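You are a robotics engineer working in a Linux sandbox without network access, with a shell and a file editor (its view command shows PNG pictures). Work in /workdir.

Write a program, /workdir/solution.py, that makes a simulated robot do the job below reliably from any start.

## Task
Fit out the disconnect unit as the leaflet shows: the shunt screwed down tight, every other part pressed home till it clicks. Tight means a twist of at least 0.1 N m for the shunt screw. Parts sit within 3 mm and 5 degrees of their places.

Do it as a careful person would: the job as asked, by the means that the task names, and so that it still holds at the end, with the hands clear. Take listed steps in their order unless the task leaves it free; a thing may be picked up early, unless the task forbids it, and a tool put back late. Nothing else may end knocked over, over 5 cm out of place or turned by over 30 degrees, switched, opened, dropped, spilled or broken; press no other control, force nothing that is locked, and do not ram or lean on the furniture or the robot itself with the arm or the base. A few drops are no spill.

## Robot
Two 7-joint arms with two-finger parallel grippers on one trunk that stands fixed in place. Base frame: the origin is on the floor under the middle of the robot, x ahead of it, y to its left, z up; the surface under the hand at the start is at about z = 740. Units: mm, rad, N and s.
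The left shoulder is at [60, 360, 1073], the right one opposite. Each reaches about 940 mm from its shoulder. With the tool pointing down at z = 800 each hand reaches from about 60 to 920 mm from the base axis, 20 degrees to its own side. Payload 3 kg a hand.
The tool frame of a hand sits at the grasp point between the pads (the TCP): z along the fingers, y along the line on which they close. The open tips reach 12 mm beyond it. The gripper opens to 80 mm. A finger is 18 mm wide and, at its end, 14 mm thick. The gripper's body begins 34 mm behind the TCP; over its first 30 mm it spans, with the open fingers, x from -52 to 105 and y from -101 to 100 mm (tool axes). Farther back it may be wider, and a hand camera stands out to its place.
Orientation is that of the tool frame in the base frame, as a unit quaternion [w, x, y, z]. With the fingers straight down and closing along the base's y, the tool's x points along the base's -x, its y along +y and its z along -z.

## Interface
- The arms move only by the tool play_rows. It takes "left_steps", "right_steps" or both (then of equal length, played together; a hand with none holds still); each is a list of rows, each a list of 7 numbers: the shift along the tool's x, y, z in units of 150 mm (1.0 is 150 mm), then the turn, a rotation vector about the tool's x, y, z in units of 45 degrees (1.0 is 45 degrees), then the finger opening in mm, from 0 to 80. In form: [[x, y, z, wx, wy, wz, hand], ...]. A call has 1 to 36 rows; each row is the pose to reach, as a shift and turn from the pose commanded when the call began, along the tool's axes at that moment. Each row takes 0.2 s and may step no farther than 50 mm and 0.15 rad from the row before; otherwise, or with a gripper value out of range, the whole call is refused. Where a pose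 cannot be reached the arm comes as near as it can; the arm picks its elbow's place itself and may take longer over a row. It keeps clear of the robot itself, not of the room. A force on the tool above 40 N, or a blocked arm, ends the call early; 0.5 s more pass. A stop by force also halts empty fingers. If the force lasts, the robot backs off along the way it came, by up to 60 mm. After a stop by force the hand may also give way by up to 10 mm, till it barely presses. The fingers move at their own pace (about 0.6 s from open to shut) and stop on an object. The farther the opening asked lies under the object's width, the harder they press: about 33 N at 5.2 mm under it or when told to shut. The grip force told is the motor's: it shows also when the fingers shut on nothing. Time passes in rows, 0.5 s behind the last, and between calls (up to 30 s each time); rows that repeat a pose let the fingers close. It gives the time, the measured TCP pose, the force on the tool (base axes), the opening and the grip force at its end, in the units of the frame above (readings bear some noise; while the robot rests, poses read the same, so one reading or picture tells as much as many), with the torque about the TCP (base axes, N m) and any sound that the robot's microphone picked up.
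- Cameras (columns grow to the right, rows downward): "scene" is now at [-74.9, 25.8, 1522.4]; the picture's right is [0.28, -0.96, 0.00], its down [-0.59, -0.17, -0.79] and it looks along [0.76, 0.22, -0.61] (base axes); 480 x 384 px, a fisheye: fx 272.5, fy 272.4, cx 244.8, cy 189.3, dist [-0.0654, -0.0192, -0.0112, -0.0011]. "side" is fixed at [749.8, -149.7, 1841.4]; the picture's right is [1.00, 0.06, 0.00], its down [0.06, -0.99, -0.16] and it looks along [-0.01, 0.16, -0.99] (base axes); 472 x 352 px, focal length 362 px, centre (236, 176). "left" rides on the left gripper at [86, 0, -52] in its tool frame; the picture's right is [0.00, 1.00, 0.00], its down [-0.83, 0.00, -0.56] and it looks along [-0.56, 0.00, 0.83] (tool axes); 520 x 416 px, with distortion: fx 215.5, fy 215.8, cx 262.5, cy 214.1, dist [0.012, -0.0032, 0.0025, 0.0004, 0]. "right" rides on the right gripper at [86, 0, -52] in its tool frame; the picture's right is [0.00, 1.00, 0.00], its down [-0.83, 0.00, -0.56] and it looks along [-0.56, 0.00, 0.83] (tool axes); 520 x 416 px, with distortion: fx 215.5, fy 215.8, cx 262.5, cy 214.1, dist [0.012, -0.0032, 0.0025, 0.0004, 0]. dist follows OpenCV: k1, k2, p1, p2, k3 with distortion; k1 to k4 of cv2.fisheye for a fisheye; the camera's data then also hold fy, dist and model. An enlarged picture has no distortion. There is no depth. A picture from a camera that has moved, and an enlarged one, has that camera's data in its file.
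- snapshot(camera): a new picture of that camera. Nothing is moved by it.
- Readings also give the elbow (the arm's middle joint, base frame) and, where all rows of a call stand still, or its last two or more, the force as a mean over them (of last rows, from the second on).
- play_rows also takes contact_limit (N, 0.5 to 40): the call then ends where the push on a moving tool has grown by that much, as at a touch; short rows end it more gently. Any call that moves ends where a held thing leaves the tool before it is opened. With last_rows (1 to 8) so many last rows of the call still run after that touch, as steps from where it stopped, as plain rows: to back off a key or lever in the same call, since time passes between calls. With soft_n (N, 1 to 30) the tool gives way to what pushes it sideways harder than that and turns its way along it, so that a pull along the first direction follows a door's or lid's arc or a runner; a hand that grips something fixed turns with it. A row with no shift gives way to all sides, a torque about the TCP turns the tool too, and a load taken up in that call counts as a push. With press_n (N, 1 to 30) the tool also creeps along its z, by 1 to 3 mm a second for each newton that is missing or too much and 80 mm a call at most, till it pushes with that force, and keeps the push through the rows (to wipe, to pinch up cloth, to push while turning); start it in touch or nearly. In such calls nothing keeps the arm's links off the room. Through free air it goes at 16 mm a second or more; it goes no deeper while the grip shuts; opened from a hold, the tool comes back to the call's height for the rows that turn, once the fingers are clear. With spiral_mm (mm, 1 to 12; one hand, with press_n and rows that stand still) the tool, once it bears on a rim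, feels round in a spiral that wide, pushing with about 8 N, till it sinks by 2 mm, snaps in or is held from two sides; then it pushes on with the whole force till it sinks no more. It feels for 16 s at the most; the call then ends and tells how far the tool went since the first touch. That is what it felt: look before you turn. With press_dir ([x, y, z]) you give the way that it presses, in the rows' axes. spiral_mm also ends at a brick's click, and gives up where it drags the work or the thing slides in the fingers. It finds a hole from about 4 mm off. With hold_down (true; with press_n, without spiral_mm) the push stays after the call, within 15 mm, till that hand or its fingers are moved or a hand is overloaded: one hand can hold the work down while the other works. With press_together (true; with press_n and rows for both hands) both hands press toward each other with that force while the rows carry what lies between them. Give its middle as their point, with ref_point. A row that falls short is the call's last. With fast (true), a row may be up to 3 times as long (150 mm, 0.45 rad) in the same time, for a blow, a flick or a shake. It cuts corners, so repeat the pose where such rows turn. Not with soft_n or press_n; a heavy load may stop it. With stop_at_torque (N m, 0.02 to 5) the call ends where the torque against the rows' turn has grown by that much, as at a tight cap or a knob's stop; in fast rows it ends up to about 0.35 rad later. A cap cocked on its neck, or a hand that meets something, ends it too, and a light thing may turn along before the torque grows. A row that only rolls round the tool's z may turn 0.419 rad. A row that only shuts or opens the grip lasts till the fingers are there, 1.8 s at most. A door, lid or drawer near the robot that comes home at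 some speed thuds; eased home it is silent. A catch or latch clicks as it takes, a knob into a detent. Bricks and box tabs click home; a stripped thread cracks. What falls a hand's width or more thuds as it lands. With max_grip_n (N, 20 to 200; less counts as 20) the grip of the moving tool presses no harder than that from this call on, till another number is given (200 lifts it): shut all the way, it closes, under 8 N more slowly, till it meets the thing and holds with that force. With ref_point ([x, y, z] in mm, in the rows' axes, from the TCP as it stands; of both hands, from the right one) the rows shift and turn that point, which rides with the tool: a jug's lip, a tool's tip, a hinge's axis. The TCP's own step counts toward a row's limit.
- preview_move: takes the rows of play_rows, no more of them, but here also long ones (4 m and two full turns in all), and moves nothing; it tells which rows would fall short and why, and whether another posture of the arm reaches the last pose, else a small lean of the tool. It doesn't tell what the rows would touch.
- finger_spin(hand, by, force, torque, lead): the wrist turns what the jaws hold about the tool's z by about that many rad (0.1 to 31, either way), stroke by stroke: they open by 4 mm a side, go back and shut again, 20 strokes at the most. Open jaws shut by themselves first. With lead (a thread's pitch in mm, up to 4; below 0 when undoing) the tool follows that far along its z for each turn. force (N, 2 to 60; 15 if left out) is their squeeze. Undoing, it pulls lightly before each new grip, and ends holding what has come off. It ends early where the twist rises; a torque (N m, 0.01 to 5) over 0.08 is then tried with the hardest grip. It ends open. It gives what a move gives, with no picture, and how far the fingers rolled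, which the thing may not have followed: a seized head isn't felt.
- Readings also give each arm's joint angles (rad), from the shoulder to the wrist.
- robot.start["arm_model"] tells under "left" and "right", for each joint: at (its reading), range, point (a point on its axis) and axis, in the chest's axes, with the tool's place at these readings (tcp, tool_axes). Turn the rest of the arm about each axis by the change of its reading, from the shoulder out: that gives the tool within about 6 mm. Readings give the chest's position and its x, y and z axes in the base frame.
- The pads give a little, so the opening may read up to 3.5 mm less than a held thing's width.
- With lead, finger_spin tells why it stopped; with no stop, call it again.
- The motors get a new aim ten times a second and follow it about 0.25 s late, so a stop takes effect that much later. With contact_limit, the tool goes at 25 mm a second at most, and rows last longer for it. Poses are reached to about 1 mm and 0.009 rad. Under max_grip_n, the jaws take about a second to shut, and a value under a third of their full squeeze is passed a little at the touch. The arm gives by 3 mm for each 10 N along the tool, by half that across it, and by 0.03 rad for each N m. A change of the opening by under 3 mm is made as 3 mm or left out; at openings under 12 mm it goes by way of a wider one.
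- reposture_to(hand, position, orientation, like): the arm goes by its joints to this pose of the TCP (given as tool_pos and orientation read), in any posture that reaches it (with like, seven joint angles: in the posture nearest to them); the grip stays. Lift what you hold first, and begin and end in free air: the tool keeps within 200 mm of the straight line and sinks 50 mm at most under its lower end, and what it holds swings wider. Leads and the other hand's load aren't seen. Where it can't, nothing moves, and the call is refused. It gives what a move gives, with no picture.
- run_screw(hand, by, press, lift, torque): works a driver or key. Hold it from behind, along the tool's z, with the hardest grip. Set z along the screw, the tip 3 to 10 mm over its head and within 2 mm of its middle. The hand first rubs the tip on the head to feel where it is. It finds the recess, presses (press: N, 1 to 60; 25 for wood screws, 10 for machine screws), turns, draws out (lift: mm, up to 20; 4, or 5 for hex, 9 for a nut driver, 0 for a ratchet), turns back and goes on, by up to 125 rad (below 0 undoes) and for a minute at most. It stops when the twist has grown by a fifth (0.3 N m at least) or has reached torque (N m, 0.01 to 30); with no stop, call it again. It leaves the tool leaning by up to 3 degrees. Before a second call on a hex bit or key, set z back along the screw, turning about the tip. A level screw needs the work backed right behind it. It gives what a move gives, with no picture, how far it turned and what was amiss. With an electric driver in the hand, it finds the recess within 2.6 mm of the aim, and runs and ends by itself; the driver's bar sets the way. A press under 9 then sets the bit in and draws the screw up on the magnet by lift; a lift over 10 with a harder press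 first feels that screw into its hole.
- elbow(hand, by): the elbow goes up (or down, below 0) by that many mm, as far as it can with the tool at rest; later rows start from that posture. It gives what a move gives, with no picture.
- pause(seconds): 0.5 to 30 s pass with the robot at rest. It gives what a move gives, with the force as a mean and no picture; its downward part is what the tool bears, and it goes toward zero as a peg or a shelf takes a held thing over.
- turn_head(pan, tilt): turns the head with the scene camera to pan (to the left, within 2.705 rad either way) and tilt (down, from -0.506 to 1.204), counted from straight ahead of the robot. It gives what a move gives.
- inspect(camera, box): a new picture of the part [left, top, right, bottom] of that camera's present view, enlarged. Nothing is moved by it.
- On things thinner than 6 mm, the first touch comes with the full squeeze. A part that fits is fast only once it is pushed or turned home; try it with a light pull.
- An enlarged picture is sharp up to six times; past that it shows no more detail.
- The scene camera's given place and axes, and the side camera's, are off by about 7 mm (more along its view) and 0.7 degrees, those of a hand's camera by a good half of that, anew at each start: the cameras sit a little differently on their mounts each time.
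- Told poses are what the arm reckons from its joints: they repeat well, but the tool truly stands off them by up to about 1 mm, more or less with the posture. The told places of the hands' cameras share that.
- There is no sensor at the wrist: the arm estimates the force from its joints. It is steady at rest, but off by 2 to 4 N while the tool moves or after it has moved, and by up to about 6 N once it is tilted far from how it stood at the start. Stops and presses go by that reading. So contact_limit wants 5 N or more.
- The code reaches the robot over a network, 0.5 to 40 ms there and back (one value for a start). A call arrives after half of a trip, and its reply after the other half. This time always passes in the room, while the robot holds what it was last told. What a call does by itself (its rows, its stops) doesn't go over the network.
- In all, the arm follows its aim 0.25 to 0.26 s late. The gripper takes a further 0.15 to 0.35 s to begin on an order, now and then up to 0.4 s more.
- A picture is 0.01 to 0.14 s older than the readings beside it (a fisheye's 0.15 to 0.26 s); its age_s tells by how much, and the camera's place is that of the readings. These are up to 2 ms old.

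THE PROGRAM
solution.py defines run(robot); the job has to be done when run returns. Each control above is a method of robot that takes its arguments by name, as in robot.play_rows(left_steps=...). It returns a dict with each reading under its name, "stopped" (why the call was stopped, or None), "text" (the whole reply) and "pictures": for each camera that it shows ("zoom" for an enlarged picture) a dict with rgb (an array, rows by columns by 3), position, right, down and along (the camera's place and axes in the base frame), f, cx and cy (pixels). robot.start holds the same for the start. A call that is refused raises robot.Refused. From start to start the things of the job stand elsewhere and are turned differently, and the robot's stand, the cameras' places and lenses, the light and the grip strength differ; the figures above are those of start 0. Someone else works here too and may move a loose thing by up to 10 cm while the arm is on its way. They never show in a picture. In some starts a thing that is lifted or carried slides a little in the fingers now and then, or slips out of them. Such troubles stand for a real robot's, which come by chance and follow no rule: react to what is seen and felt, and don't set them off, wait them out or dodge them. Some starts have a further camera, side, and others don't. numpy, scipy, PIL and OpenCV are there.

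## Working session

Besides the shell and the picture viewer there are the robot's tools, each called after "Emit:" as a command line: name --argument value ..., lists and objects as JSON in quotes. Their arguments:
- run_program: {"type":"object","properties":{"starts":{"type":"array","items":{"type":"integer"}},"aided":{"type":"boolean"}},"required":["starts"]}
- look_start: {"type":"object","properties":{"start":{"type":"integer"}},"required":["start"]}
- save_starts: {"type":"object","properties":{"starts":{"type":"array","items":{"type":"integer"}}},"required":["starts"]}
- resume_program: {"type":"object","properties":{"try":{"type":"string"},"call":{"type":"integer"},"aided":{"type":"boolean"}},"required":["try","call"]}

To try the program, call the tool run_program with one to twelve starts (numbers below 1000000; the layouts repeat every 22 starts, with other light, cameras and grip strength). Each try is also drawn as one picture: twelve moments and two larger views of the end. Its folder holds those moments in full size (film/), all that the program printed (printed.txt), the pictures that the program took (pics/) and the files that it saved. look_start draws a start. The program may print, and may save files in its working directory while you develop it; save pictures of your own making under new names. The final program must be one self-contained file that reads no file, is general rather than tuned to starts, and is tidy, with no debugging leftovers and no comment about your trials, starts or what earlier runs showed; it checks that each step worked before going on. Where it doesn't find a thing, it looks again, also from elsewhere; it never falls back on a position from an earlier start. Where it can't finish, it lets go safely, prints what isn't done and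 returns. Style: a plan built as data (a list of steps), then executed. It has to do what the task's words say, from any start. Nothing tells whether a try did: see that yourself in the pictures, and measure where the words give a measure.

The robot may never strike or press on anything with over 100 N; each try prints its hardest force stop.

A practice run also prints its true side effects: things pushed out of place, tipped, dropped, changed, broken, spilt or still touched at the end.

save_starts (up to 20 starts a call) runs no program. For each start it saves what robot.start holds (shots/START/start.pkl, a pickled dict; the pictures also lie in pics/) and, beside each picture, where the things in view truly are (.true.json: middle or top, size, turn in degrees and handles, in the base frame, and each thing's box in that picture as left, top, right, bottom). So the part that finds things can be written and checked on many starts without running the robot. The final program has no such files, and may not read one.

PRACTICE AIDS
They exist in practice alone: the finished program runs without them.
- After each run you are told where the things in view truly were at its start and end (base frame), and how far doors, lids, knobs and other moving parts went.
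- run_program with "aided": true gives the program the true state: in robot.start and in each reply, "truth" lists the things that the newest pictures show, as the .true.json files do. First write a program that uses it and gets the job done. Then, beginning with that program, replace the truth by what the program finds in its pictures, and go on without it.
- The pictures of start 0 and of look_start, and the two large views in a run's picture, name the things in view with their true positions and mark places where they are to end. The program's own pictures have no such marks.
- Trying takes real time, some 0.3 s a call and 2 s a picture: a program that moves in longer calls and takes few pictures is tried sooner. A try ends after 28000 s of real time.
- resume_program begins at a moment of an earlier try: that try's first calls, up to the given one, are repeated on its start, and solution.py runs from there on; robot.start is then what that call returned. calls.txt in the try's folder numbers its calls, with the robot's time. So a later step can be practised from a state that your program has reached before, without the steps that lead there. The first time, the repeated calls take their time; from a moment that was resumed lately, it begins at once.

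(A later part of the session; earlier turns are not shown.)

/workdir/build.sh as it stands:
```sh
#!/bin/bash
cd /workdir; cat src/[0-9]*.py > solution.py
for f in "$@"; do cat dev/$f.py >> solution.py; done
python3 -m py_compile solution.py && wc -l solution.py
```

```bash
cd /workdir && cat src/5_steps.py src/6_driver.py src/7_plan.py
```

```text
# ---------------------------------------------------------------- picking and placing

# Where a seat is felt for, along the pads and across them.
HOPS = [(0, 0), (1.3, 0), (-1.3, 0), (0, 1.1), (0, -1.1), (2.6, 0), (-2.6, 0)]


def squared(hold):
    """A hold, with the thing turned flat to the pads and midway between them."""
    side = hold[:3, abs(hold[1, :2]).argmax()]
    side = side * np.sign(side[1])
    flat = turn(*np.degrees(np.cross(side, (0, 1, 0))) / np.sinc(np.arccos(min(side[1], 1)) / np.pi)) @ hold
    return shift(y=-flat[1, 3]) @ flat


def fit_in_jaws(sight, hold, wobble):
    """How a thing sits between the jaws in a picture, and the share of it that is seen so; it last sat as hold says."""
    tool = sight.picture.tool
    pads = tool @ shift(z=PAD_DEPTH)
    settled, slid, free = ([slip, 0.5, slip, wobble, pitch, 0.4] for slip, pitch in ((0.4, 3), (2, 4), (6, 15)))
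    fits = [fit_pose([sight], tool @ hold, settled, (1.2, 0.7, 0.5), about=pads), fit_pose([sight], tool @ hold, slid, about=pads)]

    def merit(fitted):
        moved = difference(pads, fitted[0] @ inv(tool @ hold) @ pads)
        doubt = 0.04 * np.tanh(norm(moved[:3])) + norm(moved[:3]) / 100 + abs(moved[4]) / 200
        ways = [way for way in np.cross(pads[:3, 1], fitted[0][:3, :3].T) if norm(way) > 0.6]
        return (fitted[1] + share_across(sight, fitted[0], ways)) / 2 - doubt

    if max(map(merit, fits)) < 0.88:
        starts = (hold, squared(hold))[:1 + (norm(difference(hold, squared(hold))[3:]) > 4)]
        fits += [fit_pose([sight], guess, slid, (2, 1.2, 0.7, 0.5), about=pads)
                 for start in starts for guess in slides(sight, tool @ start, pads)]
    pose, share = best = max(fits, key=merit)
    finer = fit_pose([sight], pose, free, (1, 0.7, 0.5, 0.4, 0.3, 0.3), about=pads)
    if finer[1] > share - 0.02 and (best is not fits[0] or distance(finer[0], pose) > 1.6):
        pose, share = finer
    return inv(tool) @ pose, share


def look_in_hand(bench, arm):
    """Sees how the held thing sits between the jaws now."""
    name, kind = arm.held, kind_of(arm.held)
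    if kind.shiny:
        bench.travel(arm, bench.plain_view(arm))
    arm.check_hold()
    sight = bench.sight(bench.close_look(arm, name, arm.pose @ arm.hold, 12), name)
    hold, share = fit_in_jaws(sight, arm.hold, kind.wobble)
    log("in hand", name, difference(shift(z=2), hold @ inv(arm.hold) @ shift(z=2)), round(share, 2), keep=(sight, arm.pose @ hold))  # DEV
    if share < 0.5:
        raise Trouble(f"the {name} is not seen between the jaws")
    arm.hold = hold


def plan_grasp(bench, name, seat):
    """An arm and a grasp that take the thing to the seat, or else to where it can be put aside and taken anew."""
    pose, kind = bench.locate(name), kind_of(name)
    arms = sorted(bench.arms.values(), key=lambda arm: arm.side != kind.side)
    for goal in (seat, *(bench.poses["unit"] @ rest for rest in kind.rests), None):
        for arm in arms:
            grasp = bench.choose_grasp(arm, name, pose, goal)
            if grasp:
                return arm, grasp
    return None, None


def touches(name, pose):
    """Poses of the shut fingers at which their lowest edge lies on top of the thing."""
    boxes = boxes_of(kind_of(name).solids)
    for part in (0, 0.8, -0.8):
        under = carry(pose, (part * boxes[:, 1, 0].max(), 0, 0))
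        eye = under + (0, 0, 300)
        top = eye - (0, 0, 300 * ray_entries(carry(inv(pose), eye), carry(inv(pose), [under]), boxes).min())
        for yaw, tilt, lean in itertools.product(range(0, 360, 15), range(-60, 61, 6), (0, 12, -12, 24, -24)):
            attitude = pointing(yaw, tilt) @ turn(x=lean)
            yield shift(*top) @ attitude @ shift(*FINGER_END * np.sign(attitude[2, :3].round(3)))


def drag(bench, name):
    """Where no grip fits, the shut fingers press on the thing and slide it to where one does."""
    kind, pose = kind_of(name), bench.poses[name]
    arm, others, boxes = bench.use(kind.side), bench.columns(but=name), boxes_of(kind.solids)

    def awkwardness(tool, way=(0, 0)):
        return bench.awkwardness(arm, shift(*way, 1) @ tool, 0, others + [(shift(*way) @ pose, boxes)])

    def ease(way):
        grasp = bench.choose_grasp(arm, name, shift(*way) @ pose)
        return grasp.cost + norm(way) / 40 if grasp else np.inf

    tools = sorted((tool for tool in touches(name, pose) if awkwardness(tool) < np.inf), key=awkwardness)
    ways = [carry(turn(z=angle), (length, 0, 0))[:2] for length in (50, 90, 130) for angle in range(90, 271, 20)]
    ways = [way for way in ways if tools and all(
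        clearance(carry(shift(*way * part) @ pose, surface_points(boxes, 8)), others[1:]) > 8 * part for part in np.arange(1, 6) / 5)]
    for _, way in sorted((ease(way), tuple(way)) for way in ways):
        for tool in tools:
            if all(awkwardness(tool, np.multiply(way, part)) < np.inf for part in np.arange(1, 6) / 5):
                arm.jaws = 0.0
                bench.travel(arm, raised(tool, HOVER))
                if bench.look_again(arm, name) and distance(pose, bench.poses[name]) < 8:
                    arm.move(raised(bench.poses[name] @ inv(pose) @ tool, 6))
                    arm.feel_to(raised(arm.aim, -9), 6)
                    log("drag", six(tool), way, awkwardness(tool))  # DEV
                    arm.press(8, way=way)
                    arm.press(2)
                    arm.move(raised(arm.aim, HOVER))
                    bench.forget(name)
                return
    bench.forget(name)
    raise Trouble(f"no hand can get at the {name}")


def pick(bench, name, seat):
    """Takes the thing in a way that suits the seat, and lifts it. Returns the arm."""
    for _ in range(6):
        arm, grasp = plan_grasp(bench, name, seat)
        if not grasp:
            drag(bench, name)
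            continue
        bench.use(arm.side)
        pose, arm.jaws = bench.poses[name], min(grasp.width + TAKE_GAP, 80.0)
        bench.travel(arm, raised(pose @ inv(grasp.hold), HOVER))
        if not bench.look_again(arm, name):
            continue
        seen = bench.poses[name]
        log("seen", name, difference(pose, seen), "tool", six(seen @ inv(grasp.hold)), grasp.width)  # DEV
        if distance(pose, seen) > 6 or norm(difference(pose, seen)[3:]) > 5:
            continue
        tool = seen @ inv(grasp.hold)
        arm.move(raised(tool, 25))
        if not arm.feel_to(tool, 10):
            arm.move(raised(arm.aim, HOVER))
            continue
        arm.held, arm.hold = name, inv(arm.pose) @ bench.poses.pop(name)
        arm.set_jaws(0)
        arm.move(raised(tool, kind_of(name).sunk + 3), step=6)
        arm.move(raised(arm.aim, 30))
        return arm
    raise Trouble(f"the {name} could not be picked up")


def measure_unit(bench, arm):
    """The unit's pose as this arm reckons it in its present posture."""
    sight = bench.sight(arm.look(), "unit")
    pose, share = fit_pose([sight], bench.poses["unit"], [1.5, 1.5, 0.7, 0.05, 0.05, 0.3], (2, 1.2, 0.7, 0.5))
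    log("unit", difference(bench.poses["unit"], pose), round(share, 2), keep=(sight, pose))  # DEV
    if share < 0.45:
        raise Trouble("the unit is not seen where it was")
    return pose


def place_for(bench, arm, places):
    """The first of the places to which the arm can bring what it holds, turned as suits it best; None if there is none."""
    turned = (bench.best_turn(arm, arm.held, place, inv(arm.hold), arm.opening + LEAVE_GAP) for place in places)
    return next((pose for awkwardness, pose in turned if awkwardness < np.inf), None)


def hover_over(bench, arm, place, height):
    """Carries the held thing to this height over a place, and sees again how it sits between the jaws."""
    over = raised(place @ inv(arm.hold), height)
    bench.travel(arm, over)
    look_in_hand(bench, arm)
    bench.travel(arm, over)


def bring(bench, arm, seat):
    """Brings the held thing to just over a seat on the unit. Returns the seat as this arm reckons it."""
    clear = kind_of(arm.held).foot + kind_of(arm.held).skirt
    hover_over(bench, arm, seat, clear + 25)
    seat = measure_unit(bench, arm) @ inv(bench.poses["unit"]) @ seat
    arm.settle(raised(seat @ inv(arm.hold), clear + 4))
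    return seat


def lower(arm, seat):
    """Lowers the held thing till it touches. Returns how high over the seat it is then."""
    arm.feel_to(raised(arm.aim, -height_over(arm, seat) - 3), 6, 2.5)
    arm.check_hold()
    log("lowered", (arm.pose @ arm.hold - seat)[:3, 3], arm.force)  # DEV
    return height_over(arm, seat)


def height_over(arm, seat):
    return (arm.pose @ arm.hold - seat)[2, 3]


def sink(arm, seat, depth):
    """Lowers the held thing into a loose seat of this depth. Where it lands on the rim, it hops round till it goes in."""
    for hop in HOPS:
        if any(hop):
            aside = carry(turn(z=heading(arm.aim)), (*hop, height_over(arm, seat) + 2.5))
            arm.settle(shift(*aside) @ seat @ inv(arm.hold))
        before = np.inf
        while lower(arm, seat) > 1.5 and height_over(arm, seat) < before - 2:
            before = height_over(arm, seat)
        if height_over(arm, seat) < min(depth / 2, 4):
            return
    raise Trouble(f"the {arm.held} does not sink into its place")


def let_go(bench, arm, pose):
    name, arm.held, clear = arm.held, None, raised(arm.aim, HOVER)
    arm.set_jaws(arm.opening + LEAVE_GAP + 1)
    bench.note(name, pose)
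    arm.play(arm.between(arm.aim, raised(clear, 20 - HOVER), 10))
    arm.move(clear)


def put_aside(bench, arm, rests=()):
    """Sets the held thing down at one of these poses on the unit, or else back on its stand, or else on the bench."""
    name, kind = arm.held, kind_of(arm.held)
    if (place := place_for(bench, arm, [bench.poses["unit"] @ rest for rest in rests])) is not None:
        place = bring(bench, arm, place)
        lower(arm, place)
    elif name in bench.stands and (place := place_for(bench, arm, bench.stands[name][:1])) is not None:
        hover_over(bench, arm, place, kind.sunk + 20)
        arm.settle(raised(place @ inv(arm.hold), kind.sunk + 2))
        sink(arm, place, 4)
    elif (place := place_for(bench, arm, bench.free_places(arm, name))) is not None:
        bench.travel(arm, raised(place @ inv(arm.hold), 15))
        lower(arm, place)
    else:
        raise Trouble(f"there is no place to put the {name} down")
    let_go(bench, arm, place)


def fetch(bench, name, seat):
    """Gets the thing to just over its seat on the unit. Returns the arm and the seat as it reckons it."""
    for _ in range(4):
        arm = bench.holder(name) or pick(bench, name, bench.poses["unit"] @ seat)
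        look_in_hand(bench, arm)
        place = place_for(bench, arm, [bench.poses["unit"] @ seat])
        if place is not None:
            return arm, bring(bench, arm, place)
        put_aside(bench, arm, kind_of(name).rests)
    raise Trouble(f"no way to hold the {name} suits its place")


def lay_in(bench, name, seat, depth):
    """Lowers a thing into a seat of this depth, where it lies loose."""
    arm, place = fetch(bench, name, seat)
    sink(arm, place, depth)
    let_go(bench, arm, bench.poses["unit"] @ seat)


def press_home(bench, name, seat):
    """Presses a thing into its seat till it clicks."""
    arm, place = fetch(bench, name, seat)
    arm.clicked, idle = False, arm.force[2]
    lower(arm, place)
    for force, options in ((12, {}), (24, {}), (30, {}), (30, {"spiral_mm": 2.5})):
        if not arm.clicked:
            arm.press(force, 3, **options)
            log("pressed", name, force, options, (arm.pose @ arm.hold - place)[:3, 3], arm.force, arm.clicked)  # DEV
    arm.press(max(1.0, idle + 2), 2)
    if not arm.clicked or height_over(arm, place) > 3.5:
        raise Trouble(f"the {name} has not clicked home")
    let_go(bench, arm, bench.poses["unit"] @ seat)
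    if not arm.clicked:
        raise Trouble(f"the {name} has popped out again")




# ---------------------------------------------------------------- the driver

MEETING = shift(650, -100, BENCH_TOP + 85)          # where the driver's tip is while it passes from hand to hand
FROM_BEHIND = shift(z=198 + PAD_DEPTH) @ pointing(0, 0)     # the right hand's working grip, in the driver's frame
FROM_ASIDE = shift(z=135) @ pointing(-90, -90) @ shift(z=-PAD_DEPTH)    # the left hand's grip at the meeting
QUARTERS = [turn(z=angle) for angle in (0, 90, 180, 270)]


def hand_over(bench, giver, taker, grip):
    """The taker grips the driver, with its tool at grip in the driver's frame; the giver lets go and draws back."""
    look_in_hand(bench, giver)
    guess, taker.jaws = giver.pose @ giver.hold, 72.0
    taker.move(guess @ grip @ shift(z=-45))
    sight = bench.sight(bench.close_look(taker, "driver", guess), "driver")
    sight.screens.append((giver.pose, hand_boxes(giver.opening)))
    seen, share = fit_pose([sight], guess, [2, 2, 2, 1, 1, 1], (5, 3, 2, 1.2, 0.7), about=giver.pose)
    log("meeting", taker.side, difference(guess, seen), round(share, 2), keep=(sight, seen))  # DEV
    if share < 0.6:
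        raise Trouble(f"the driver is not seen in the {giver.side} hand")
    taker.move(seen @ grip, step=12)
    taker.set_jaws(0)
    taker.held, taker.hold, giver.held = "driver", inv(taker.pose) @ seen, None
    giver.set_jaws(72)
    giver.move(giver.aim @ shift(z=-45), step=15)


def regrip_driver(bench, grip):
    """The right hand gets a new grip on the driver while the left one holds it from the side."""
    right, left = bench.arms["right"], bench.arms["left"]

    def handiest(pose, tool):
        """The quarter turn of the driver at which the right hand's fingers point ahead, or else its camera is ahead."""
        return max(QUARTERS, key=lambda quarter: (pose @ quarter @ tool)[0, [0, 2]] @ (1, 8))

    if right.held:
        meeting = MEETING @ handiest(MEETING, inv(right.hold))
        bench.travel(right, meeting @ inv(right.hold))
        left.jaws = 72.0
        bench.travel(left, shift(y=250) @ MEETING @ FROM_ASIDE)
        hand_over(bench, right, left, inv(meeting) @ MEETING @ FROM_ASIDE)
    hand_over(bench, left, right, handiest(left.pose @ left.hold, grip) @ grip)
    bench.park(left)
    look_in_hand(bench, right)


def take_driver(bench):
    """Gets the driver into a hand, unless one holds it already. Returns that arm."""
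    arm = bench.holder("driver") or pick(bench, "driver", None)
    look_in_hand(bench, arm)
    return arm


def tighten(bench, name, seat):
    """Runs a screw down till the driver's clutch clicks."""
    if take_driver(bench).hold[2, 2] > -0.999:
        regrip_driver(bench, FROM_BEHIND)
    arm = bench.use("right")

    def tip_at(place, height, ahead=0):
        return shift(*carry(place, (0, 0, height)) + (ahead, 0, 0)) @ turn(z=180 - heading(inv(arm.hold))) @ inv(arm.hold)

    for ahead in (0, 2, -2):
        bench.travel(arm, tip_at(bench.poses["unit"] @ seat, 28))
        look_in_hand(bench, arm)
        place = measure_unit(bench, arm) @ seat
        arm.settle(tip_at(place, 9, ahead))
        arm.read(bench.robot.run_screw(hand=arm.side, by=80, press=12, lift=4, torque=1))
        arm.aim, outcome, sunk = arm.pose, arm.reply["stopped"], -height_over(arm, place)
        log("screwed", outcome, (arm.pose @ arm.hold - place)[:3, 3])  # DEV
        arm.move(raised(arm.aim, 30), step=10)
        if "twist" in str(outcome) and sunk > 1:
            return bench.note(name, bench.poses["unit"] @ raised(seat, -5))
    raise Trouble(f"the {name} is not down tight ({outcome})")


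def return_driver(bench):
    """Stands the driver in its block again."""
    kind, arm = KINDS["driver"], bench.arms["right"]

    def homes():
        return [raised(bench.locate("block"), kind.rest) @ turn(z=angle) for angle in (0, 14, -14, 28, -28)]

    if take_driver(bench) is not arm or place_for(bench, arm, homes()[:1]) is None:
        grasps = (bench.choose_grasp(arm, "driver", home, grips=kind.grips[:1]) for home in homes())
        grasp = min(filter(None, grasps), key=lambda grasp: grasp.cost, default=None)
        if grasp is None:
            raise Trouble("the block is out of reach")
        regrip_driver(bench, inv(grasp.hold))
    bench.use(arm.side)
    for nearer in (110, 0):
        place = place_for(bench, arm, homes())
        if place is None:
            raise Trouble("the block is out of reach")
        bench.travel(arm, shift(x=-nearer, z=kind.sunk + 25) @ place @ inv(arm.hold))
        look_in_hand(bench, arm)
        if nearer and not bench.look_again(arm, "block"):
            raise Trouble("the block is not where it was")
    arm.settle(raised(place @ inv(arm.hold), kind.sunk + 3))
    sink(arm, place, kind.sunk)
    let_go(bench, arm, place)
# ---------------------------------------------------------------- the job

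def survey(bench, side, names):
    """Finds the things on one side of the bench, and calibrates that hand's camera."""
    arm = bench.use(side)
    bench.find(arm, [name for name in names if name not in bench.poses])
    bench.locate("unit")
    bench.calibrate(bench.use(side))
    if "block" in bench.poses:
        bench.note("driver", raised(bench.poses["block"], KINDS["driver"].rest))


TRIES = 4
Step = namedtuple("Step", "task action arguments")
SCREW_SEATS = shift(31, -37, 59), shift(-21, -37, 59)     # like all seats, in the unit's frame
PLAN = [
    Step("look over the right side", survey,
         ("right", ["unit", "block", "shunt", "cartridge fuse", "service plug", "screw 1", "screw 2"])),
    Step("look over the left side", survey,
         ("left", ["cover", "resistor", "white relay", "orange relay", "blue fuse", "red fuse"])),
    Step("lay the shunt in its nest", lay_in, ("shunt", shift(5, -37, 47.8), 3.6)),
    Step("stand the first screw in the shunt", lay_in, ("screw 1", SCREW_SEATS[0], 7)),
    Step("stand the second screw in the shunt", lay_in, ("screw 2", SCREW_SEATS[1], 7)),
    Step("tighten the first screw", tighten, ("screw 1", SCREW_SEATS[0])),
    Step("tighten the second screw", tighten, ("screw 2", SCREW_SEATS[1])),
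    Step("put the driver back", return_driver, ()),
    Step("press the resistor home", press_home, ("resistor", shift(25, 37, 46.2))),
    Step("press the cartridge fuse home", press_home, ("cartridge fuse", shift(10, 0, 52.7))),
    Step("press the white relay home", press_home, ("white relay", shift(-42, 30, 49))),
    Step("press the orange relay home", press_home, ("orange relay", shift(-88, 30, 49))),
    Step("press the blue fuse home", press_home, ("blue fuse", shift(-62, -28, 48))),
    Step("press the red fuse home", press_home, ("red fuse", shift(-92, -28, 48))),
    Step("press the cover home", press_home, ("cover", shift(0, 0, 30))),
    Step("press the service plug home", press_home, ("service plug", shift(84, 0, 82))),
]


def back_off(bench):
    """After trouble: notes what has left the jaws, and raises the hands from what they touch."""
    for arm in bench.arms.values():
        arm.aim = arm.pose
        arm.play([arm.aim] * 3)
        if arm.opening < 3:
            arm.held = None
        if bench.gap(arm, arm.pose, bench.columns()) < 20:
            arm.play(arm.between(arm.aim, raised(arm.aim, 35), 6))


def clear_hands(bench):
    """Puts down what is still held and takes both hands away from the work."""
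    if bench.holder("driver"):
        return_driver(bench)
    for arm in bench.arms.values():
        if arm.held:
            put_aside(bench, bench.use(arm.side))
    for arm in bench.arms.values():
        bench.park(arm)


def carry_out(bench, step):
    for _ in range(TRIES):
        try:
            log("==", step.task)  # DEV
            step.action(bench, *step.arguments)
            return True
        except (Trouble, bench.robot.Refused) as trouble:
            print(f"{step.task}: {trouble}")
            on_trouble(bench)  # DEV
            with contextlib.suppress(bench.robot.Refused):
                back_off(bench)
    return False


def run(robot):
    robot = spy(robot, False)  # DEV
    bench = Bench(robot)
    for number, step in enumerate(PLAN):
        if not carry_out(bench, step):
            print("Not done:", "; ".join(step.task for step in PLAN[number:]))
            break
        save_state(bench, str(number))  # DEV
    else:
        print("The unit is fitted out.")
    if not carry_out(bench, Step("clear the hands", clear_hands, ())):
        print("Not done: clear the hands")
```

```bash
cd /workdir && cat dev/h.py dev/snap.py dev/t5.py dev/rs.sh dev/tr.sh dev/ed.py dev/off.py; ls runs
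```

```text
import pickle, time, os, re
np.set_printoptions(precision=2,suppress=True,linewidth=170)
class Spy:
    def __init__(s,r): s.r=r; s.start=r.start; s.Refused=r.Refused; s.n=0; s.t=0; s.verbose=False; s.last=None
    def __getattr__(s,k):
        f=getattr(s.r,k)
        def g(**kw):
            r=f(**kw); s.n+=1; s.t=r.get('time_s',s.t); s.last=r
            if k not in('inspect','snapshot','preview_move'):
                side=kw.get('hand') or ('left' if 'left_steps' in kw else 'right')
                o={a:(np.round(b,2).tolist() if a=='press_dir' else b) for a,b in kw.items() if not a.endswith('_steps') and a!='hand'}
                extra=' / '.join(l for l in r['text'].split('\n') if l.strip() and not re.match(r'(left|right)_|time_s|chest|head pan|\w+ joints allow',l))
                line=f"  [{s.n}] {s.t} {k} {side[0]} {o if o else ''} p{r[side+'_tool_pos']} F{r[side+'_wrist_force']} o{r[side+'_opening']} g{r[side+'_grip_force']} {extra}"
                open('trace.txt','a').write(line+'\n')
                if s.verbose and (o or r['stopped'] or 'sound' in r['text']): print(line)
            return r
        return g
SPY=None; KEPT=[0]
def log(*a,keep=None):
    t=' '.join(str(x) for x in a)
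    if keep is not None:
        KEPT[0]+=1; n='k%03d'%KEPT[0]; t+=' '+n
        sight,pose=keep; cv2.imwrite(n+'.jpg',drawn(sight,pose,k=1.5))
        p=sight.picture
        pickle.dump(dict(image=np.clip(p.image+.5,0,255).astype(np.uint8),focal=p.focal,centre=p.centre,tool=p.tool,opening=p.opening,mount=p.arm.mount,side=p.arm.side,pose=pose,screens=sight.screens,what=t),open(n+'.pkl','wb'))
    open('trace.txt','a').write(t+'\n')
    if SPY is None or SPY.verbose: print(t)
def save_state(bench,tag):
    st={k:v for k,v in bench.__dict__.items() if k not in('robot','arms')}
    st['arms']={s:{k:v for k,v in a.__dict__.items() if k not in('robot',)} for s,a in bench.arms.items()}
    st['n']=SPY.n
    pickle.dump(st,open('state_%s.pkl'%tag,'wb')); log('STATE',tag,'call',SPY.n,'t',SPY.t)
def load_state(robot,path):
    st=pickle.load(open(path,'rb')); b=Bench.__new__(Bench); SPY.n=st.pop('n'); arms=st.pop('arms'); b.__dict__.update(st); b.robot=robot; b.arms={}
    for s,d in arms.items():
        a=Arm.__new__(Arm); a.__dict__.update(d); a.robot=robot; b.arms[s]=a
    return b
def spy(robot,verbose=True):
    global SPY
    SPY=Spy(robot); SPY.verbose=verbose; return SPY


def snap(arm,name,points=None,margin=10):
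    p=arm.look(points,margin); cv2.imwrite(name+'.png',np.clip(p.image,0,255).astype(np.uint8)[:,:,::-1])
    pickle.dump(dict(image=np.clip(p.image+.5,0,255).astype(np.uint8),focal=p.focal,centre=p.centre,tool=p.tool,opening=p.opening,mount=arm.mount,side=arm.side,pose=p.tool@arm.hold if arm.held else None),open(name+'.pkl','wb'))

def truth(r,*keys):
    out=[]
    for t in r.get('truth',[]) if isinstance(r.get('truth'),list) else r.get('truth',{}).get('things',[]):
        if any(k in t['name'] for k in keys): out.append({k:v for k,v in t.items() if k not in('box','size','handles')})
    return out

NT=[0]
def on_trouble(bench):
    import traceback,sys
    NT[0]+=1; e=sys.exc_info()[1]
    log('TROUBLE',NT[0],e,'at',[f.name for f in traceback.extract_tb(e.__traceback__)][1:],'call',SPY.n)
    save_state(bench,'t%d'%NT[0])
def run(robot):
    robot=spy(robot,False); b=load_state(robot,'/workdir/runs/027_start115/state_13.pkl')
    arm,place=fetch(b,'cover',shift(0,0,30)); save_state(b,'over')
    lower(arm,place)
    p0=arm.pose
    def st(t): print(t,(arm.pose-p0)[:3,3],arm.force,arm.reply.get('heard'),arm.reply['stopped'])
    arm.press(12,3); st('12'); arm.press(24,3); st('24'); print(arm.reply['text'].split('head pan')[1], list(arm.reply))
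    arm.play([arm.aim]*3); st('still')
    arm.press(1,2); st('1 N')
    arm.set_jaws(30); st('open')
    for k in range(4): arm.play([raised(arm.aim,2)]*2); st('up2')
    arm.set_jaws(60); arm.move(raised(p0,30)); st('up'); arm.set_jaws(0)
    arm.feel_to(raised(p0,0),6); st('touch'); p0=arm.pose
    arm.press(24,3); st('24')
    for k in range(3): arm.play([raised(arm.aim,2)]*2); st('up2')
    arm.move(raised(p0,5)); arm.feel_to(raised(p0,-3),6); st('touch'); p0=arm.pose
    arm.press(24,3); st('24'); arm.read(robot.pause(seconds=.5)); st('pause')
    for k in range(2): arm.play([raised(arm.aim,2)]*2); st('up2')
#!/bin/bash
# rs.sh RUNNUMBER: troubles, slides, drags, weak fits of each start
for r in /workdir/runs/$1_start*; do python3 - $r <<'PY'
import sys,re
r=sys.argv[1]; out=[]; step=''
for l in open(r+'/trace.txt'):
    if l.startswith('=='): step=l[3:].strip()
    m=re.match(r'in hand (.*?) \[(.*?)\] ([\d.]+) (k\d+)',l)
    if m:
        v=[float(x) for x in m.group(2).split()]
        if max(abs(v[0]),abs(v[2]))>2.2 or abs(v[4])>6 or float(m.group(3))<.62: out.append('%s(%.1f,%.1f,%.0f|%s %s)'%(m.group(1),v[0],v[2],v[4],m.group(3),m.group(4)))
    m=re.match(r'measured (.*?) \[(.*?)\] ([\d.]+) (k\d+)',l)
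    if m and float(m.group(3))<.66: out.append('meas %s %s %s'%(m.group(1),m.group(3),m.group(4)))
    if l.startswith('drag'): out.append('DRAG')
    if l.startswith('TROUBLE'): out.append('\n   '+re.sub(r'; the commanded.*one| at \[.*\]','',l.strip())[:150]+' <'+step[:28]+'>')
    if 'heard' in l and not re.search(r'heard: (snap|click)(, (snap|click))*\s*(/|$)',l): out.append('HEARD'+l.split('heard')[1][:40].strip()+l[:9])
print(r.split('_')[-1],' '.join(out)[:1100])
PY
done
#!/bin/bash
# tr.sh RUN PATTERN [N] [W] [all]: lines of the trace from the first match on (call lines only with all)
f=/workdir/runs/$1/trace.txt
ex="^  \[|^unit|^STATE|^spot"; [ -n "$5" ] && ex="^unit|^STATE|^spot"
awk -v p="$2" '$0~p{on=1} on' $f | grep -v -E "$ex" | sed -E 's/ +/ /g; s/\[ /[/g; s/play_rows //; s/stops so far[^/]*//; s/the force on the tool changed.*/touch/; s/; the commanded.*//' | cut -c1-${4:-140} | head -${3:-20}
def sub(f,a,b,n=1):
    s=open('/workdir/src/'+f).read(); assert s.count(a)>=1,(f,a); open('/workdir/src/'+f,'w').write(s.replace(a,b) if n==0 else s.replace(a,b,n))
# offline helpers: loads the built source, fake arms, drawing
import sys,glob,pickle,time,json
sys.path.insert(0,'/workdir/dev')
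from mont import mont
src=''.join(open(f).read() for f in sorted(glob.glob('/workdir/src/[0-9]*.py')))
exec(compile(src,'solution','exec'),globals())
exec(open('/workdir/dev/draw.py').read(),globals())
class FakeArm: pass
def oldpic(name,arm):
    p=pickle.load(open('/workdir/runs/006_start1/'+name+'.pkl','rb')); arm.opening=p['open']; arm.pose=shift(*p['tp']); arm.pose[:3,:3]=p['tR']
    return Picture(p,arm)
def startarm(s,side):
    class R: pass
    r=R(); r.start=pickle.load(open(f'/workdir/shots/{s}/start.pkl','rb')); return Arm(r,side)
def gathered(s):
    d=pickle.load(open(glob.glob(f'/workdir/runs/0[01][09]_start{s}/data.pkl')[0],'rb'))
    class R: pass
    r=R(); r.start=d['start']; arms={x:Arm(r,x) for x in ('right','left')}; pics={}
    for a in arms.values(): a.told_mount[:3,3]=86,0,-52
    for n,p in d.items():
        if n!='start':
            a=arms['right' if n.startswith('right') else 'left']; a.opening=p['open']; a.pose=camera_pose(p)@inv(a.told_mount); pics[n]=Picture(p,a); pics[n].raw=p['rgb'][:,:,::-1]
    return arms,pics,d['start']
def kept(path):
    d=pickle.load(open('/workdir/runs/'+path+'.pkl','rb')); p=Picture.__new__(Picture); a=FakeArm(); a.mount=d['mount']
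    p.image=d['image'].astype(np.float32); p.focal=d['focal']; p.centre=d['centre']; p.tool=d['tool']; p.opening=d['opening']; p.arm=a
    return p,d
def log(*a,**k): pass
class Refused(Exception): pass
def state(path):
    st=pickle.load(open('/workdir/runs/'+path+'.pkl','rb')); b=Bench.__new__(Bench); st.pop('n'); arms=st.pop('arms'); b.__dict__.update(st); b.arms={}
    for s,d in arms.items():
        a=Arm.__new__(Arm); a.__dict__.update(d); b.arms[s]=a
    return b
003_start1
004_start1
005_start1
006_start1
007_start1
008_start2
008_start3
008_start4
008_start5
008_start6
008_start7
009_start2
010_start3
010_start4
010_start5
010_start6
010_start7
011_start2
012_start2
013_start2
014_start2
015_start2
016_start2
017_start2
018_start2
019_start2
020_start2
021_start2
022_start2
023_start3
023_start4
023_start5
023_start6
023_start7
023_start8
024_start3
024_start4
024_start7
024_start8
025_start100
025_start101
025_start102
025_start103
025_start104
025_start105
025_start106
025_start107
026_start105
027_start110
027_start111
027_start112
027_start115
027_start116
027_start119
027_start120
027_start121
027_start124
027_start125
027_start130
027_start131
028_start115
```

```bash
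cd /workdir && ./build.sh draw h snap && cp -r src /tmp/src_ctx6
```

```text
1459 solution.py
```

Emit:
run_program --starts '[111,124,125,130,115]'

```text
start 111: the program ran to its end; ended at 625 s after 391 calls; force stops 0; side effects: none; picture: runs/029_start111/film.png
truly, at the start (base frame, mm): copper shunt middle [848.0, -210.0, 750.0], turned -114.0 degrees; shunt screw middle [673.0, -240.0, 762.0], turned -70.0 degrees; shunt screw middle [683.0, -268.0, 762.0], turned -70.0 degrees; cartridge fuse middle [653.0, -181.0, 771.0], turned -70.0 degrees; precharge resistor middle [655.0, 104.0, 761.0], turned -90.0 degrees; precharge relay middle [654.0, 290.0, 765.0], turned -90.0 degrees; heater relay middle [655.0, 240.0, 765.0], turned -90.0 degrees; large blade fuse middle [655.0, 192.0, 763.0], turned -90.0 degrees; large blade fuse middle [655.0, 158.0, 763.0], turned -90.0 degrees; clear cover middle [858.0, 217.0, 776.0], turned -93.0 degrees; service plug middle [699.0, -311.0, 771.0], turned -70.0 degrees; relay holder middle [655.0, 192.0, 749.0], turned -90.0 degrees; fuse holder middle [673.0, -240.0, 755.0], turned -70.0 degrees
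truly, at the end (base frame, mm): copper shunt middle [733.0, -55.0, 797.0], turned -90.0 degrees; shunt screw middle [733.0, -81.0, 791.0], turned -156.0 degrees; cartridge fuse middle [770.0, -60.0, 793.0], turned -90.0 degrees; precharge resistor middle [807.0, -76.0, 790.0], turned 90.0 degrees; precharge relay middle [800.0, 38.0, 796.0], turned -90.0 degrees; heater relay middle [799.0, -8.0, 797.0], turned -90.0 degrees; large blade fuse middle [742.0, 42.0, 793.0], turned -90.0 degrees; large blade fuse middle [742.0, 12.0, 793.0], turned -90.0 degrees; clear cover middle [770.0, -50.0, 806.0], turned -90.0 degrees; service plug middle [769.0, -135.0, 826.0], turned -90.0 degrees
truly, parts that move: way bar (green end pushed in: it drives in; red: o slides from -5 (shut) to 5 (open) mm: 5 at the start, 5 to 5 on the way, 5 at the end; electric cross screwdriver shaft turns from 0 (shut) to 360 (open) degrees: -0 at the start, -3762.9 to -0 on the way, -3762.9 at the end
The unit is fitted out.

start 124: the program ran to its end; ended at 227 s after 173 calls; force stops 0; side effects: du driver power is still touched; picture: runs/029_start124/film.png
truly, at the start (base frame, mm): copper shunt middle [858.0, -259.0, 750.0], turned -65.0 degrees; shunt screw middle [628.0, -330.0, 762.0], turned -69.0 degrees; shunt screw middle [639.0, -358.0, 762.0], turned -69.0 degrees; cartridge fuse middle [606.0, -272.0, 771.0], turned -69.0 degrees; precharge resistor middle [635.0, 179.0, 761.0], turned -85.0 degrees; precharge relay middle [618.0, 364.0, 765.0], turned -85.0 degrees; heater relay middle [622.0, 314.0, 765.0], turned -85.0 degrees; large blade fuse middle [627.0, 266.0, 763.0], turned -85.0 degrees; large blade fuse middle [630.0,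 232.0, 763.0], turned -85.0 degrees; clear cover middle [869.0, 265.0, 776.0], turned -102.0 degrees; service plug middle [656.0, -401.0, 771.0], turned -69.0 degrees; fuse holder middle [628.0, -330.0, 755.0], turned -69.0 degrees; relay holder middle [627.0, 266.0, 749.0], turned -85.0 degrees; electric cross screwdriver middle [971.0, -373.0, 899.0], turned -54.0 degrees; way bar (green end pushed in: it drives in; red: o middle [967.0, -376.0, 848.0], slid to 5.0 (shut -5.0, open 5.0)
truly, at the end (base frame, mm): copper shunt middle [733.0, -55.0, 798.0], turned -90.0 degrees; shunt screw middle [733.0, -29.0, 796.0], turned -130.0 degrees; shunt screw middle [733.0, -81.0, 796.0], turned -83.0 degrees; cartridge fuse middle [606.0, -273.0, 771.0], turned -68.0 degrees; precharge resistor middle [635.0, 179.0, 761.0], turned -85.0 degrees; precharge relay middle [618.0, 364.0, 765.0], turned -85.0 degrees; heater relay middle [622.0, 314.0, 765.0], turned -85.0 degrees; large blade fuse middle [627.0, 266.0, 763.0], turned -85.0 degrees; large blade fuse middle [630.0, 232.0, 763.0], turned -85.0 degrees; clear cover middle [869.0, 265.0, 776.0], turned -102.0 degrees; service plug middle [656.0, -402.0, 771.0], turned -68.0 degrees; electric cross screwdriver middle [648.0, -111.0, 964.0], turned -90.0 degrees; way bar (green end pushed in: it drives in; red: o middle [641.0, -128.0, 917.0], slid to 5.0 (shut -5.0, open 5.0); electric cross screwdriver shaft middle [643.0, -147.0, 866.0], turned to -0.0 degrees (shut 0.0, open 360.0); fuse holder middle [628.0, -331.0, 755.0], turned -68.0 degrees; relay holder middle [627.0, 266.0, 749.0], turned -85.0 degrees
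truly, parts that move: way bar (green end pushed in: it drives in; red: o slides from -5 (shut) to 5 (open) mm: 5 at the start, 5 to 5 on the way, 5 at the end; electric cross screwdriver shaft turns from 0 (shut) to 360 (open) degrees: -0 at the start, -0 to -0 on the way, -0 at the end
tighten the first screw: the driver is not seen in the left hand
tighten the first screw: the driver is not seen between the jaws
tighten the first screw: the driver is not seen between the jaws
tighten the first screw: the driver is not seen between the jaws
Not done: tighten the first screw; tighten the second screw; put the driver back; press the resistor home; press the cartridge fuse home; press the white relay home; press the orange relay home; press the blue fuse home; press the red fuse home; press the cover home; press the service plug home
clear the hands: the driver is not seen between the jaws
clear the hands: the driver is not seen between the jaws
clear the hands: the driver is not seen between the jaws
clear the hands: the driver is not seen between the jaws
Not done: clear the hands

start 125: the program ran to its end; ended at 629 s after 743 calls; force stops 0; side effects: none; picture: runs/029_start125/film.png
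truly, at the start (base frame, mm): copper shunt middle [846.0, -297.0, 750.0], turned -69.0 degrees; shunt screw middle [762.0, -357.0, 762.0], turned -81.0 degrees; shunt screw middle [766.0, -386.0, 762.0], turned -81.0 degrees; cartridge fuse middle [752.0, -296.0, 771.0], turned -81.0 degrees; precharge resistor middle [751.0, 148.0, 761.0], turned -95.0 degrees; precharge relay middle [769.0, 333.0, 765.0], turned -95.0 degrees; heater relay middle [764.0, 284.0, 765.0], turned -95.0 degrees; large blade fuse middle [760.0, 236.0, 763.0], turned -95.0 degrees; large blade fuse middle [756.0, 202.0, 763.0], turned -95.0 degrees; clear cover middle [946.0, 269.0, 776.0], turned -57.0 degrees; service plug middle [774.0, -432.0, 771.0], turned -81.0 degrees; relay holder middle [760.0, 236.0, 749.0], turned -95.0 degrees; fuse holder middle [762.0, -357.0, 755.0], turned -81.0 degrees; electric cross screwdriver middle [867.0, -431.0, 899.0], turned -90.0 degrees; way bar (green end pushed in: it drives in; red: o middle [862.0, -431.0, 848.0], slid to 5.0 (shut -5.0, open 5.0)
truly, at the end (base frame, mm): copper shunt middle [733.0, -55.0, 797.0], turned 90.0 degrees; cartridge fuse middle [752.0, -296.0, 771.0], turned -81.0 degrees; precharge resistor middle [742.0, 12.0, 791.0], turned -90.0 degrees; precharge relay middle [769.0, 333.0, 765.0], turned -95.0 degrees; heater relay middle [764.0, 284.0, 765.0], turned -95.0 degrees; large blade fuse middle [760.0, 236.0, 763.0], turned -95.0 degrees; large blade fuse middle [756.0, 202.0, 763.0], turned -95.0 degrees; clear cover middle [946.0, 269.0, 776.0], turned -57.0 degrees; service plug middle [774.0, -432.0, 771.0], turned -81.0 degrees
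truly, parts that move: way bar (green end pushed in: it drives in; red: o slides from -5 (shut) to 5 (open) mm: 5 at the start, 5 to 5 on the way, 5 at the end; electric cross screwdriver shaft turns from 0 (shut) to 360 (open) degrees: -0 at the start, -3803.6 to -0 on the way, -3803.6 at the end
press the resistor home: no hand can get at the resistor
press the resistor home: no hand can get at the resistor
press the resistor home: no hand can get at the resistor
press the resistor home: the resistor is not to be found
Not done: press the resistor home; press the cartridge fuse home; press the white relay home; press the orange relay home; press the blue fuse home; press the red fuse home; press the cover home; press the service plug home

start 130: the program ran to its end; ended at 647 s after 400 calls; force stops 1, the hardest at 44 N; side effects: none; picture: runs/029_start130/film.png
truly, at the start (base frame, mm): copper shunt middle [853.0, -298.0, 750.0], turned -94.0 degrees; shunt screw middle [715.0, -322.0, 762.0], turned -103.0 degrees; shunt screw middle [709.0, -351.0, 762.0], turned -103.0 degrees; cartridge fuse middle [730.0, -262.0, 771.0], turned -103.0 degrees; precharge resistor middle [645.0, 143.0, 761.0], turned -125.0 degrees; precharge relay middle [751.0, 295.0, 765.0], turned -125.0 degrees; heater relay middle [723.0, 254.0, 765.0], turned -125.0 degrees; large blade fuse middle [695.0, 215.0, 763.0], turned -125.0 degrees; large blade fuse middle [676.0, 187.0, 763.0], turned -125.0 degrees; clear cover middle [898.0, 289.0, 776.0], turned -81.0 degrees; service plug middle [699.0, -396.0, 771.0], turned -103.0 degrees; relay holder middle [695.0, 215.0, 749.0], turned -125.0 degrees; fuse holder middle [715.0, -322.0, 755.0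], turned -103.0 degrees; electric cross screwdriver middle [865.0, -426.0, 899.0], turned -89.0 degrees; way bar (green end pushed in: it drives in; red: o middle [860.0, -426.0, 848.0], slid to 5.0 (shut -5.0, open 5.0); electric cross screwdriver shaft middle [866.0, -426.0, 795.0], turned to -0.0 degrees (shut 0.0, open 360.0)
truly, at the end (base frame, mm): copper shunt middle [733.0, -55.0, 797.0], turned -90.0 degrees; shunt screw middle [733.0, -81.0, 791.0], turned -159.0 degrees; cartridge fuse middle [770.0, -60.0, 793.0], turned -90.0 degrees; precharge resistor middle [807.0, -75.0, 790.0], turned -90.0 degrees; precharge relay middle [800.0, 38.0, 796.0], turned -90.0 degrees; heater relay middle [800.0, -8.0, 796.0], turned -91.0 degrees; large blade fuse middle [742.0, 42.0, 793.0], turned 90.0 degrees; large blade fuse middle [742.0, 12.0, 793.0], turned 90.0 degrees; clear cover middle [770.0, -50.0, 806.0], turned -90.0 degrees; service plug middle [769.0, -134.0, 826.0], turned -90.0 degrees; fuse holder middle [715.0, -322.0, 755.0], turned -103.0 degrees
truly, parts that move: way bar (green end pushed in: it drives in; red: o slides from -5 (shut) to 5 (open) mm: 5 at the start, 5 to 5 on the way, 5 at the end; electric cross screwdriver shaft turns from 0 (shut) to 360 (open) degrees: -0 at the start, -3823.6 to -0 on the way, -3823.6 at the end
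press the white relay home: the white relay has not clicked home
The unit is fitted out.

start 115: the program ran to its end; ended at 646 s after 436 calls; force stops 0; side effects: none; picture: runs/029_start115/film.png
truly, at the start (base frame, mm): copper shunt middle [808.0, -282.0, 750.0], turned -95.0 degrees; shunt screw middle [676.0, -356.0, 762.0], turned -99.0 degrees; shunt screw middle [671.0, -385.0, 762.0], turned -99.0 degrees; cartridge fuse middle [686.0, -294.0, 771.0], turned -99.0 degrees; precharge resistor middle [637.0, 184.0, 761.0], turned -93.0 degrees; precharge relay middle [646.0, 369.0, 765.0], turned -93.0 degrees; heater relay middle [644.0, 319.0, 765.0], turned -93.0 degrees; large blade fuse middle [641.0, 271.0, 763.0], turned -93.0 degrees; large blade fuse middle [640.0, 238.0, 763.0], turned -93.0 degrees; clear cover middle [795.0, 301.0, 776.0], turned -77.0 degrees; service plug middle [663.0, -431.0, 771.0], turned -99.0 degrees; relay holder middle [641.0, 271.0, 749.0], turned -93.0 degrees; fuse holder middle [676.0, -356.0, 755.0], turned -99.0 degrees
truly, at the end (base frame, mm): copper shunt middle [733.0, -55.0, 797.0], turned 90.0 degrees; shunt screw middle [733.0, -81.0, 791.0], turned -171.0 degrees; cartridge fuse middle [770.0, -60.0, 793.0], turned -90.0 degrees; precharge resistor middle [807.0, -75.0, 790.0], turned -90.0 degrees; precharge relay middle [800.0, 38.0, 796.0], turned -90.0 degrees; heater relay middle [800.0, -8.0, 796.0], turned -89.0 degrees; large blade fuse middle [742.0, 42.0, 793.0], turned -90.0 degrees; large blade fuse middle [742.0, 12.0, 793.0], turned -90.0 degrees; clear cover middle [770.0, -50.0, 806.0], turned -90.0 degrees; service plug middle [769.0, -134.0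, 826.0], turned -90.0 degrees; fuse holder middle [676.0, -355.0, 755.0], turned -99.0 degrees; relay holder middle [641.0, 271.0, 749.0], turned -93.0 degrees
truly, parts that move: way bar (green end pushed in: it drives in; red: o slides from -5 (shut) to 5 (open) mm: 5 at the start, 5 to 5 on the way, 5 at the end; electric cross screwdriver shaft turns from 0 (shut) to 360 (open) degrees: -0 at the start, -3814.7 to -0 on the way, -3814.7 at the end
The unit is fitted out.
```

```bash
cd /workdir; dev/rs.sh 029; dev/tr.sh 029_start124 "== tighten the first" 40 170 all
```

```text
start111 
start115 
start124 driver(3.1,-0.7,-2|0.87 k014) 
   TROUBLE 1 the driver is not seen in the left hand call 136 <tighten the first screw> driver(0.4,0.1,-11|0.96 k019) driver(0.3,5.4,-1|0.2 k022) 
   TROUBLE 2 the driver is not seen between the jaws call 153 <tighten the first screw> driver(0.1,5.5,-1|0.19 k023) 
   TROUBLE 3 the driver is not seen between the jaws call 156 <tighten the first screw> driver(0.0,5.5,-1|0.2 k024) 
   TROUBLE 4 the driver is not seen between the jaws call 159 <tighten the first screw> driver(0.6,5.2,-1|0.2 k025) 
   TROUBLE 5 the driver is not seen between the jaws call 162 <clear the hands> driver(0.5,5.2,-1|0.19 k026) 
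   TROUBLE 6 the driver is not seen between the jaws call 165 <clear the hands> driver(0.0,5.5,-1|0.2 k027) 
   TROUBLE 7 the driver is not seen between the jaws call 168 <clear the hands> driver(0.5,5.3,-1|0.2 k028) 
   TROUBLE 8 the driver is not seen between the jaws call 171 <clear the hands>
start125 meas resistor 0.58 k039 
   TROUBLE 1 no hand can get at the resistor call 351 <press the resistor home> 
   TROUBLE 2 no hand can get at the resistor call 482 <press the resistor home> 
   TROUBLE 3 no hand can get at the resistor call 611 <press the resistor home> 
   TROUBLE 4 the resistor is not to be found call 740 <press the resistor home>
start130 
   TROUBLE 1 the white relay has not clicked home call 261 <press the white relay home> white relay(0.4,-0.9,-6|0.88 k047)
== tighten the first screw
 [114] 151.4 r p[973.6, -373.8, 994.4] F[-1.7, 0.7, 0.2] o51.4 g0.2 
measured driver [1.88 2.96 0.62 -0.08 0.02 0.63] 0.99 k013
seen driver [1.88 2.96 0.62 -0.08 0.02 0.63] tool [968.95 -373.74 950.14 -0.01 104.92 36.03] 42
 [116] 152.4 r p[970.0, -373.7, 976.2] F[-2.5, 2.0, 1.9] o51.4 g0.0 
 [117] 154.3 r {'contact_limit': 10} p[969.8, -373.1, 949.9] F[-1.2, 1.9, 3.2] o51.4 g0.0 
 [118] 156.0 r p[969.8, -373.0, 950.1] F[-1.2, 1.9, 3.2] o42.0 g42.1 
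 [119] 158.9 r p[969.9, -373.5, 1019.0] F[-1.9, 2.1, -1.8] o42.0 g41.8 
 [120] 160.0 r p[969.9, -373.6, 1048.4] F[-2.2, 1.3, -2.7] o42.0 g42.7 
in hand driver [3.11 0.29 -0.65 0.09 -1.7 -0.1 ] 0.87 k014
 [122] 165.0 r p[650.6, -101.2, 1030.9] F[-0.3, 2.6, -0.6] o42.0 g42.0 
 [123] 168.4 l p[650.6, 151.8, 961.4] F[-0.4, 1.0, 2.6] o72.2 g0.1 
in hand driver [0.05 0.18 -0.12 0.12 -0.07 -0.17] 0.78 k015
 [125] 171.2 l p[651.3, -54.5, 961.0] F[0.8, 2.2, 1.9] o72.2 g0.0 
 [126] 171.9 l p[649.3, -54.3, 960.2] F[1.0, 1.6, 2.0] o72.2 g0.0 
meeting left [-0.54 3.78 2.55 1.38 -0.29 -0.3 ] 1.0 k016
 [128] 173.3 l p[649.5, -100.9, 963.0] F[0.4, 1.2, 3.2] o72.2 g0.0 
 [129] 175.1 l p[649.6, -100.8, 962.9] F[0.2, 1.0, 3.5] o42.0 g41.9 
 [130] 176.5 r p[649.9, -101.3, 1031.1] F[0.8, 1.4, 1.9] o72.0 g0.1 
 [131] 177.6 r p[607.1, -102.1, 1044.1] F[1.4, 0.2, 1.7] o72.0 g0.0 
 [132] 178.3 r p[607.6, -100.3, 1044.0] F[0.7, -0.3, 1.2] o72.0 g0.0 
in hand driver [-0.01 0.12 -0.24 -0.03 -0.24 -0.18] 0.96 k017
 [134] 184.9 r p[645.6, -101.4, 1067.5] F[0.2, 2.1, 1.0] o72.0 g0.1 
 [135] 186.5 r p[652.6, -101.7, 1070.8] F[2.0, 1.2, -1.9] o72.0 g0.1 
meeting right [0.54 1.03 -0.46 0.05 -0.98 -0.06] 0.14 k018
TROUBLE 1 the driver is not seen in the left hand at ['tighten', 'regrip_driver', 'hand_over'] call 136
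 [137] 187.7 l p[649.5, -100.6, 962.8] F[0.1, 1.6, 3.3] o42.0 g42.2 
 [138] 188.8 r p[652.2, -101.5, 1071.1] F[1.8, 1.4, -1.7] o72.0 g0.0 
== tighten the first screw
in hand driver [0.44 -0. 0.09 -0. -11.25 0.13] 0.96 k019
in hand driver [-0.01 0.01 -0.01 -0. 0.02 0.06] 0.96 k020
 [141] 190.0 r p[651.2, -80.4, 1070.2] F[2.6, 1.6, -1.3] o72.0 g0.1 
meeting right [-0.79 0.51 0.85 -0.03 0.6 0.4 ] 0.97 k021
 [143] 191.4 r p[650.0, -86.5, 1031.5] F[3.0, 3.2, 9.5] o72.0 g0.0 
 [144] 193.0 r p[650.5, -85.5, 1029.1] F[0.9, 5.1, 15.8] o72.0 g0.0 
 [145] 193.7 r p[650.3, -86.1, 1027.7] F[0.4, 7.6, 18.9] o72.2 g0.9 
 [146] 195.6 r p[649.7, -83.1, 1028.1] F[0.2, 12.4, 18.1] o43.3 g41.5 
 [147] 197.1 l p[647.1, -105.9, 958.5] F[2.1, -11.4, -18.8] o72.0 g0.0 
 [148] 198.4 l p[648.9, -54.9, 965.2] F[1.1, 0.2, 2.3] o72.0 g0.1 
 [149] 199.2 l p[650.0, -55.8, 960.6] F[0.4, 0.2, 2.8] o72.0 g0.1 
```

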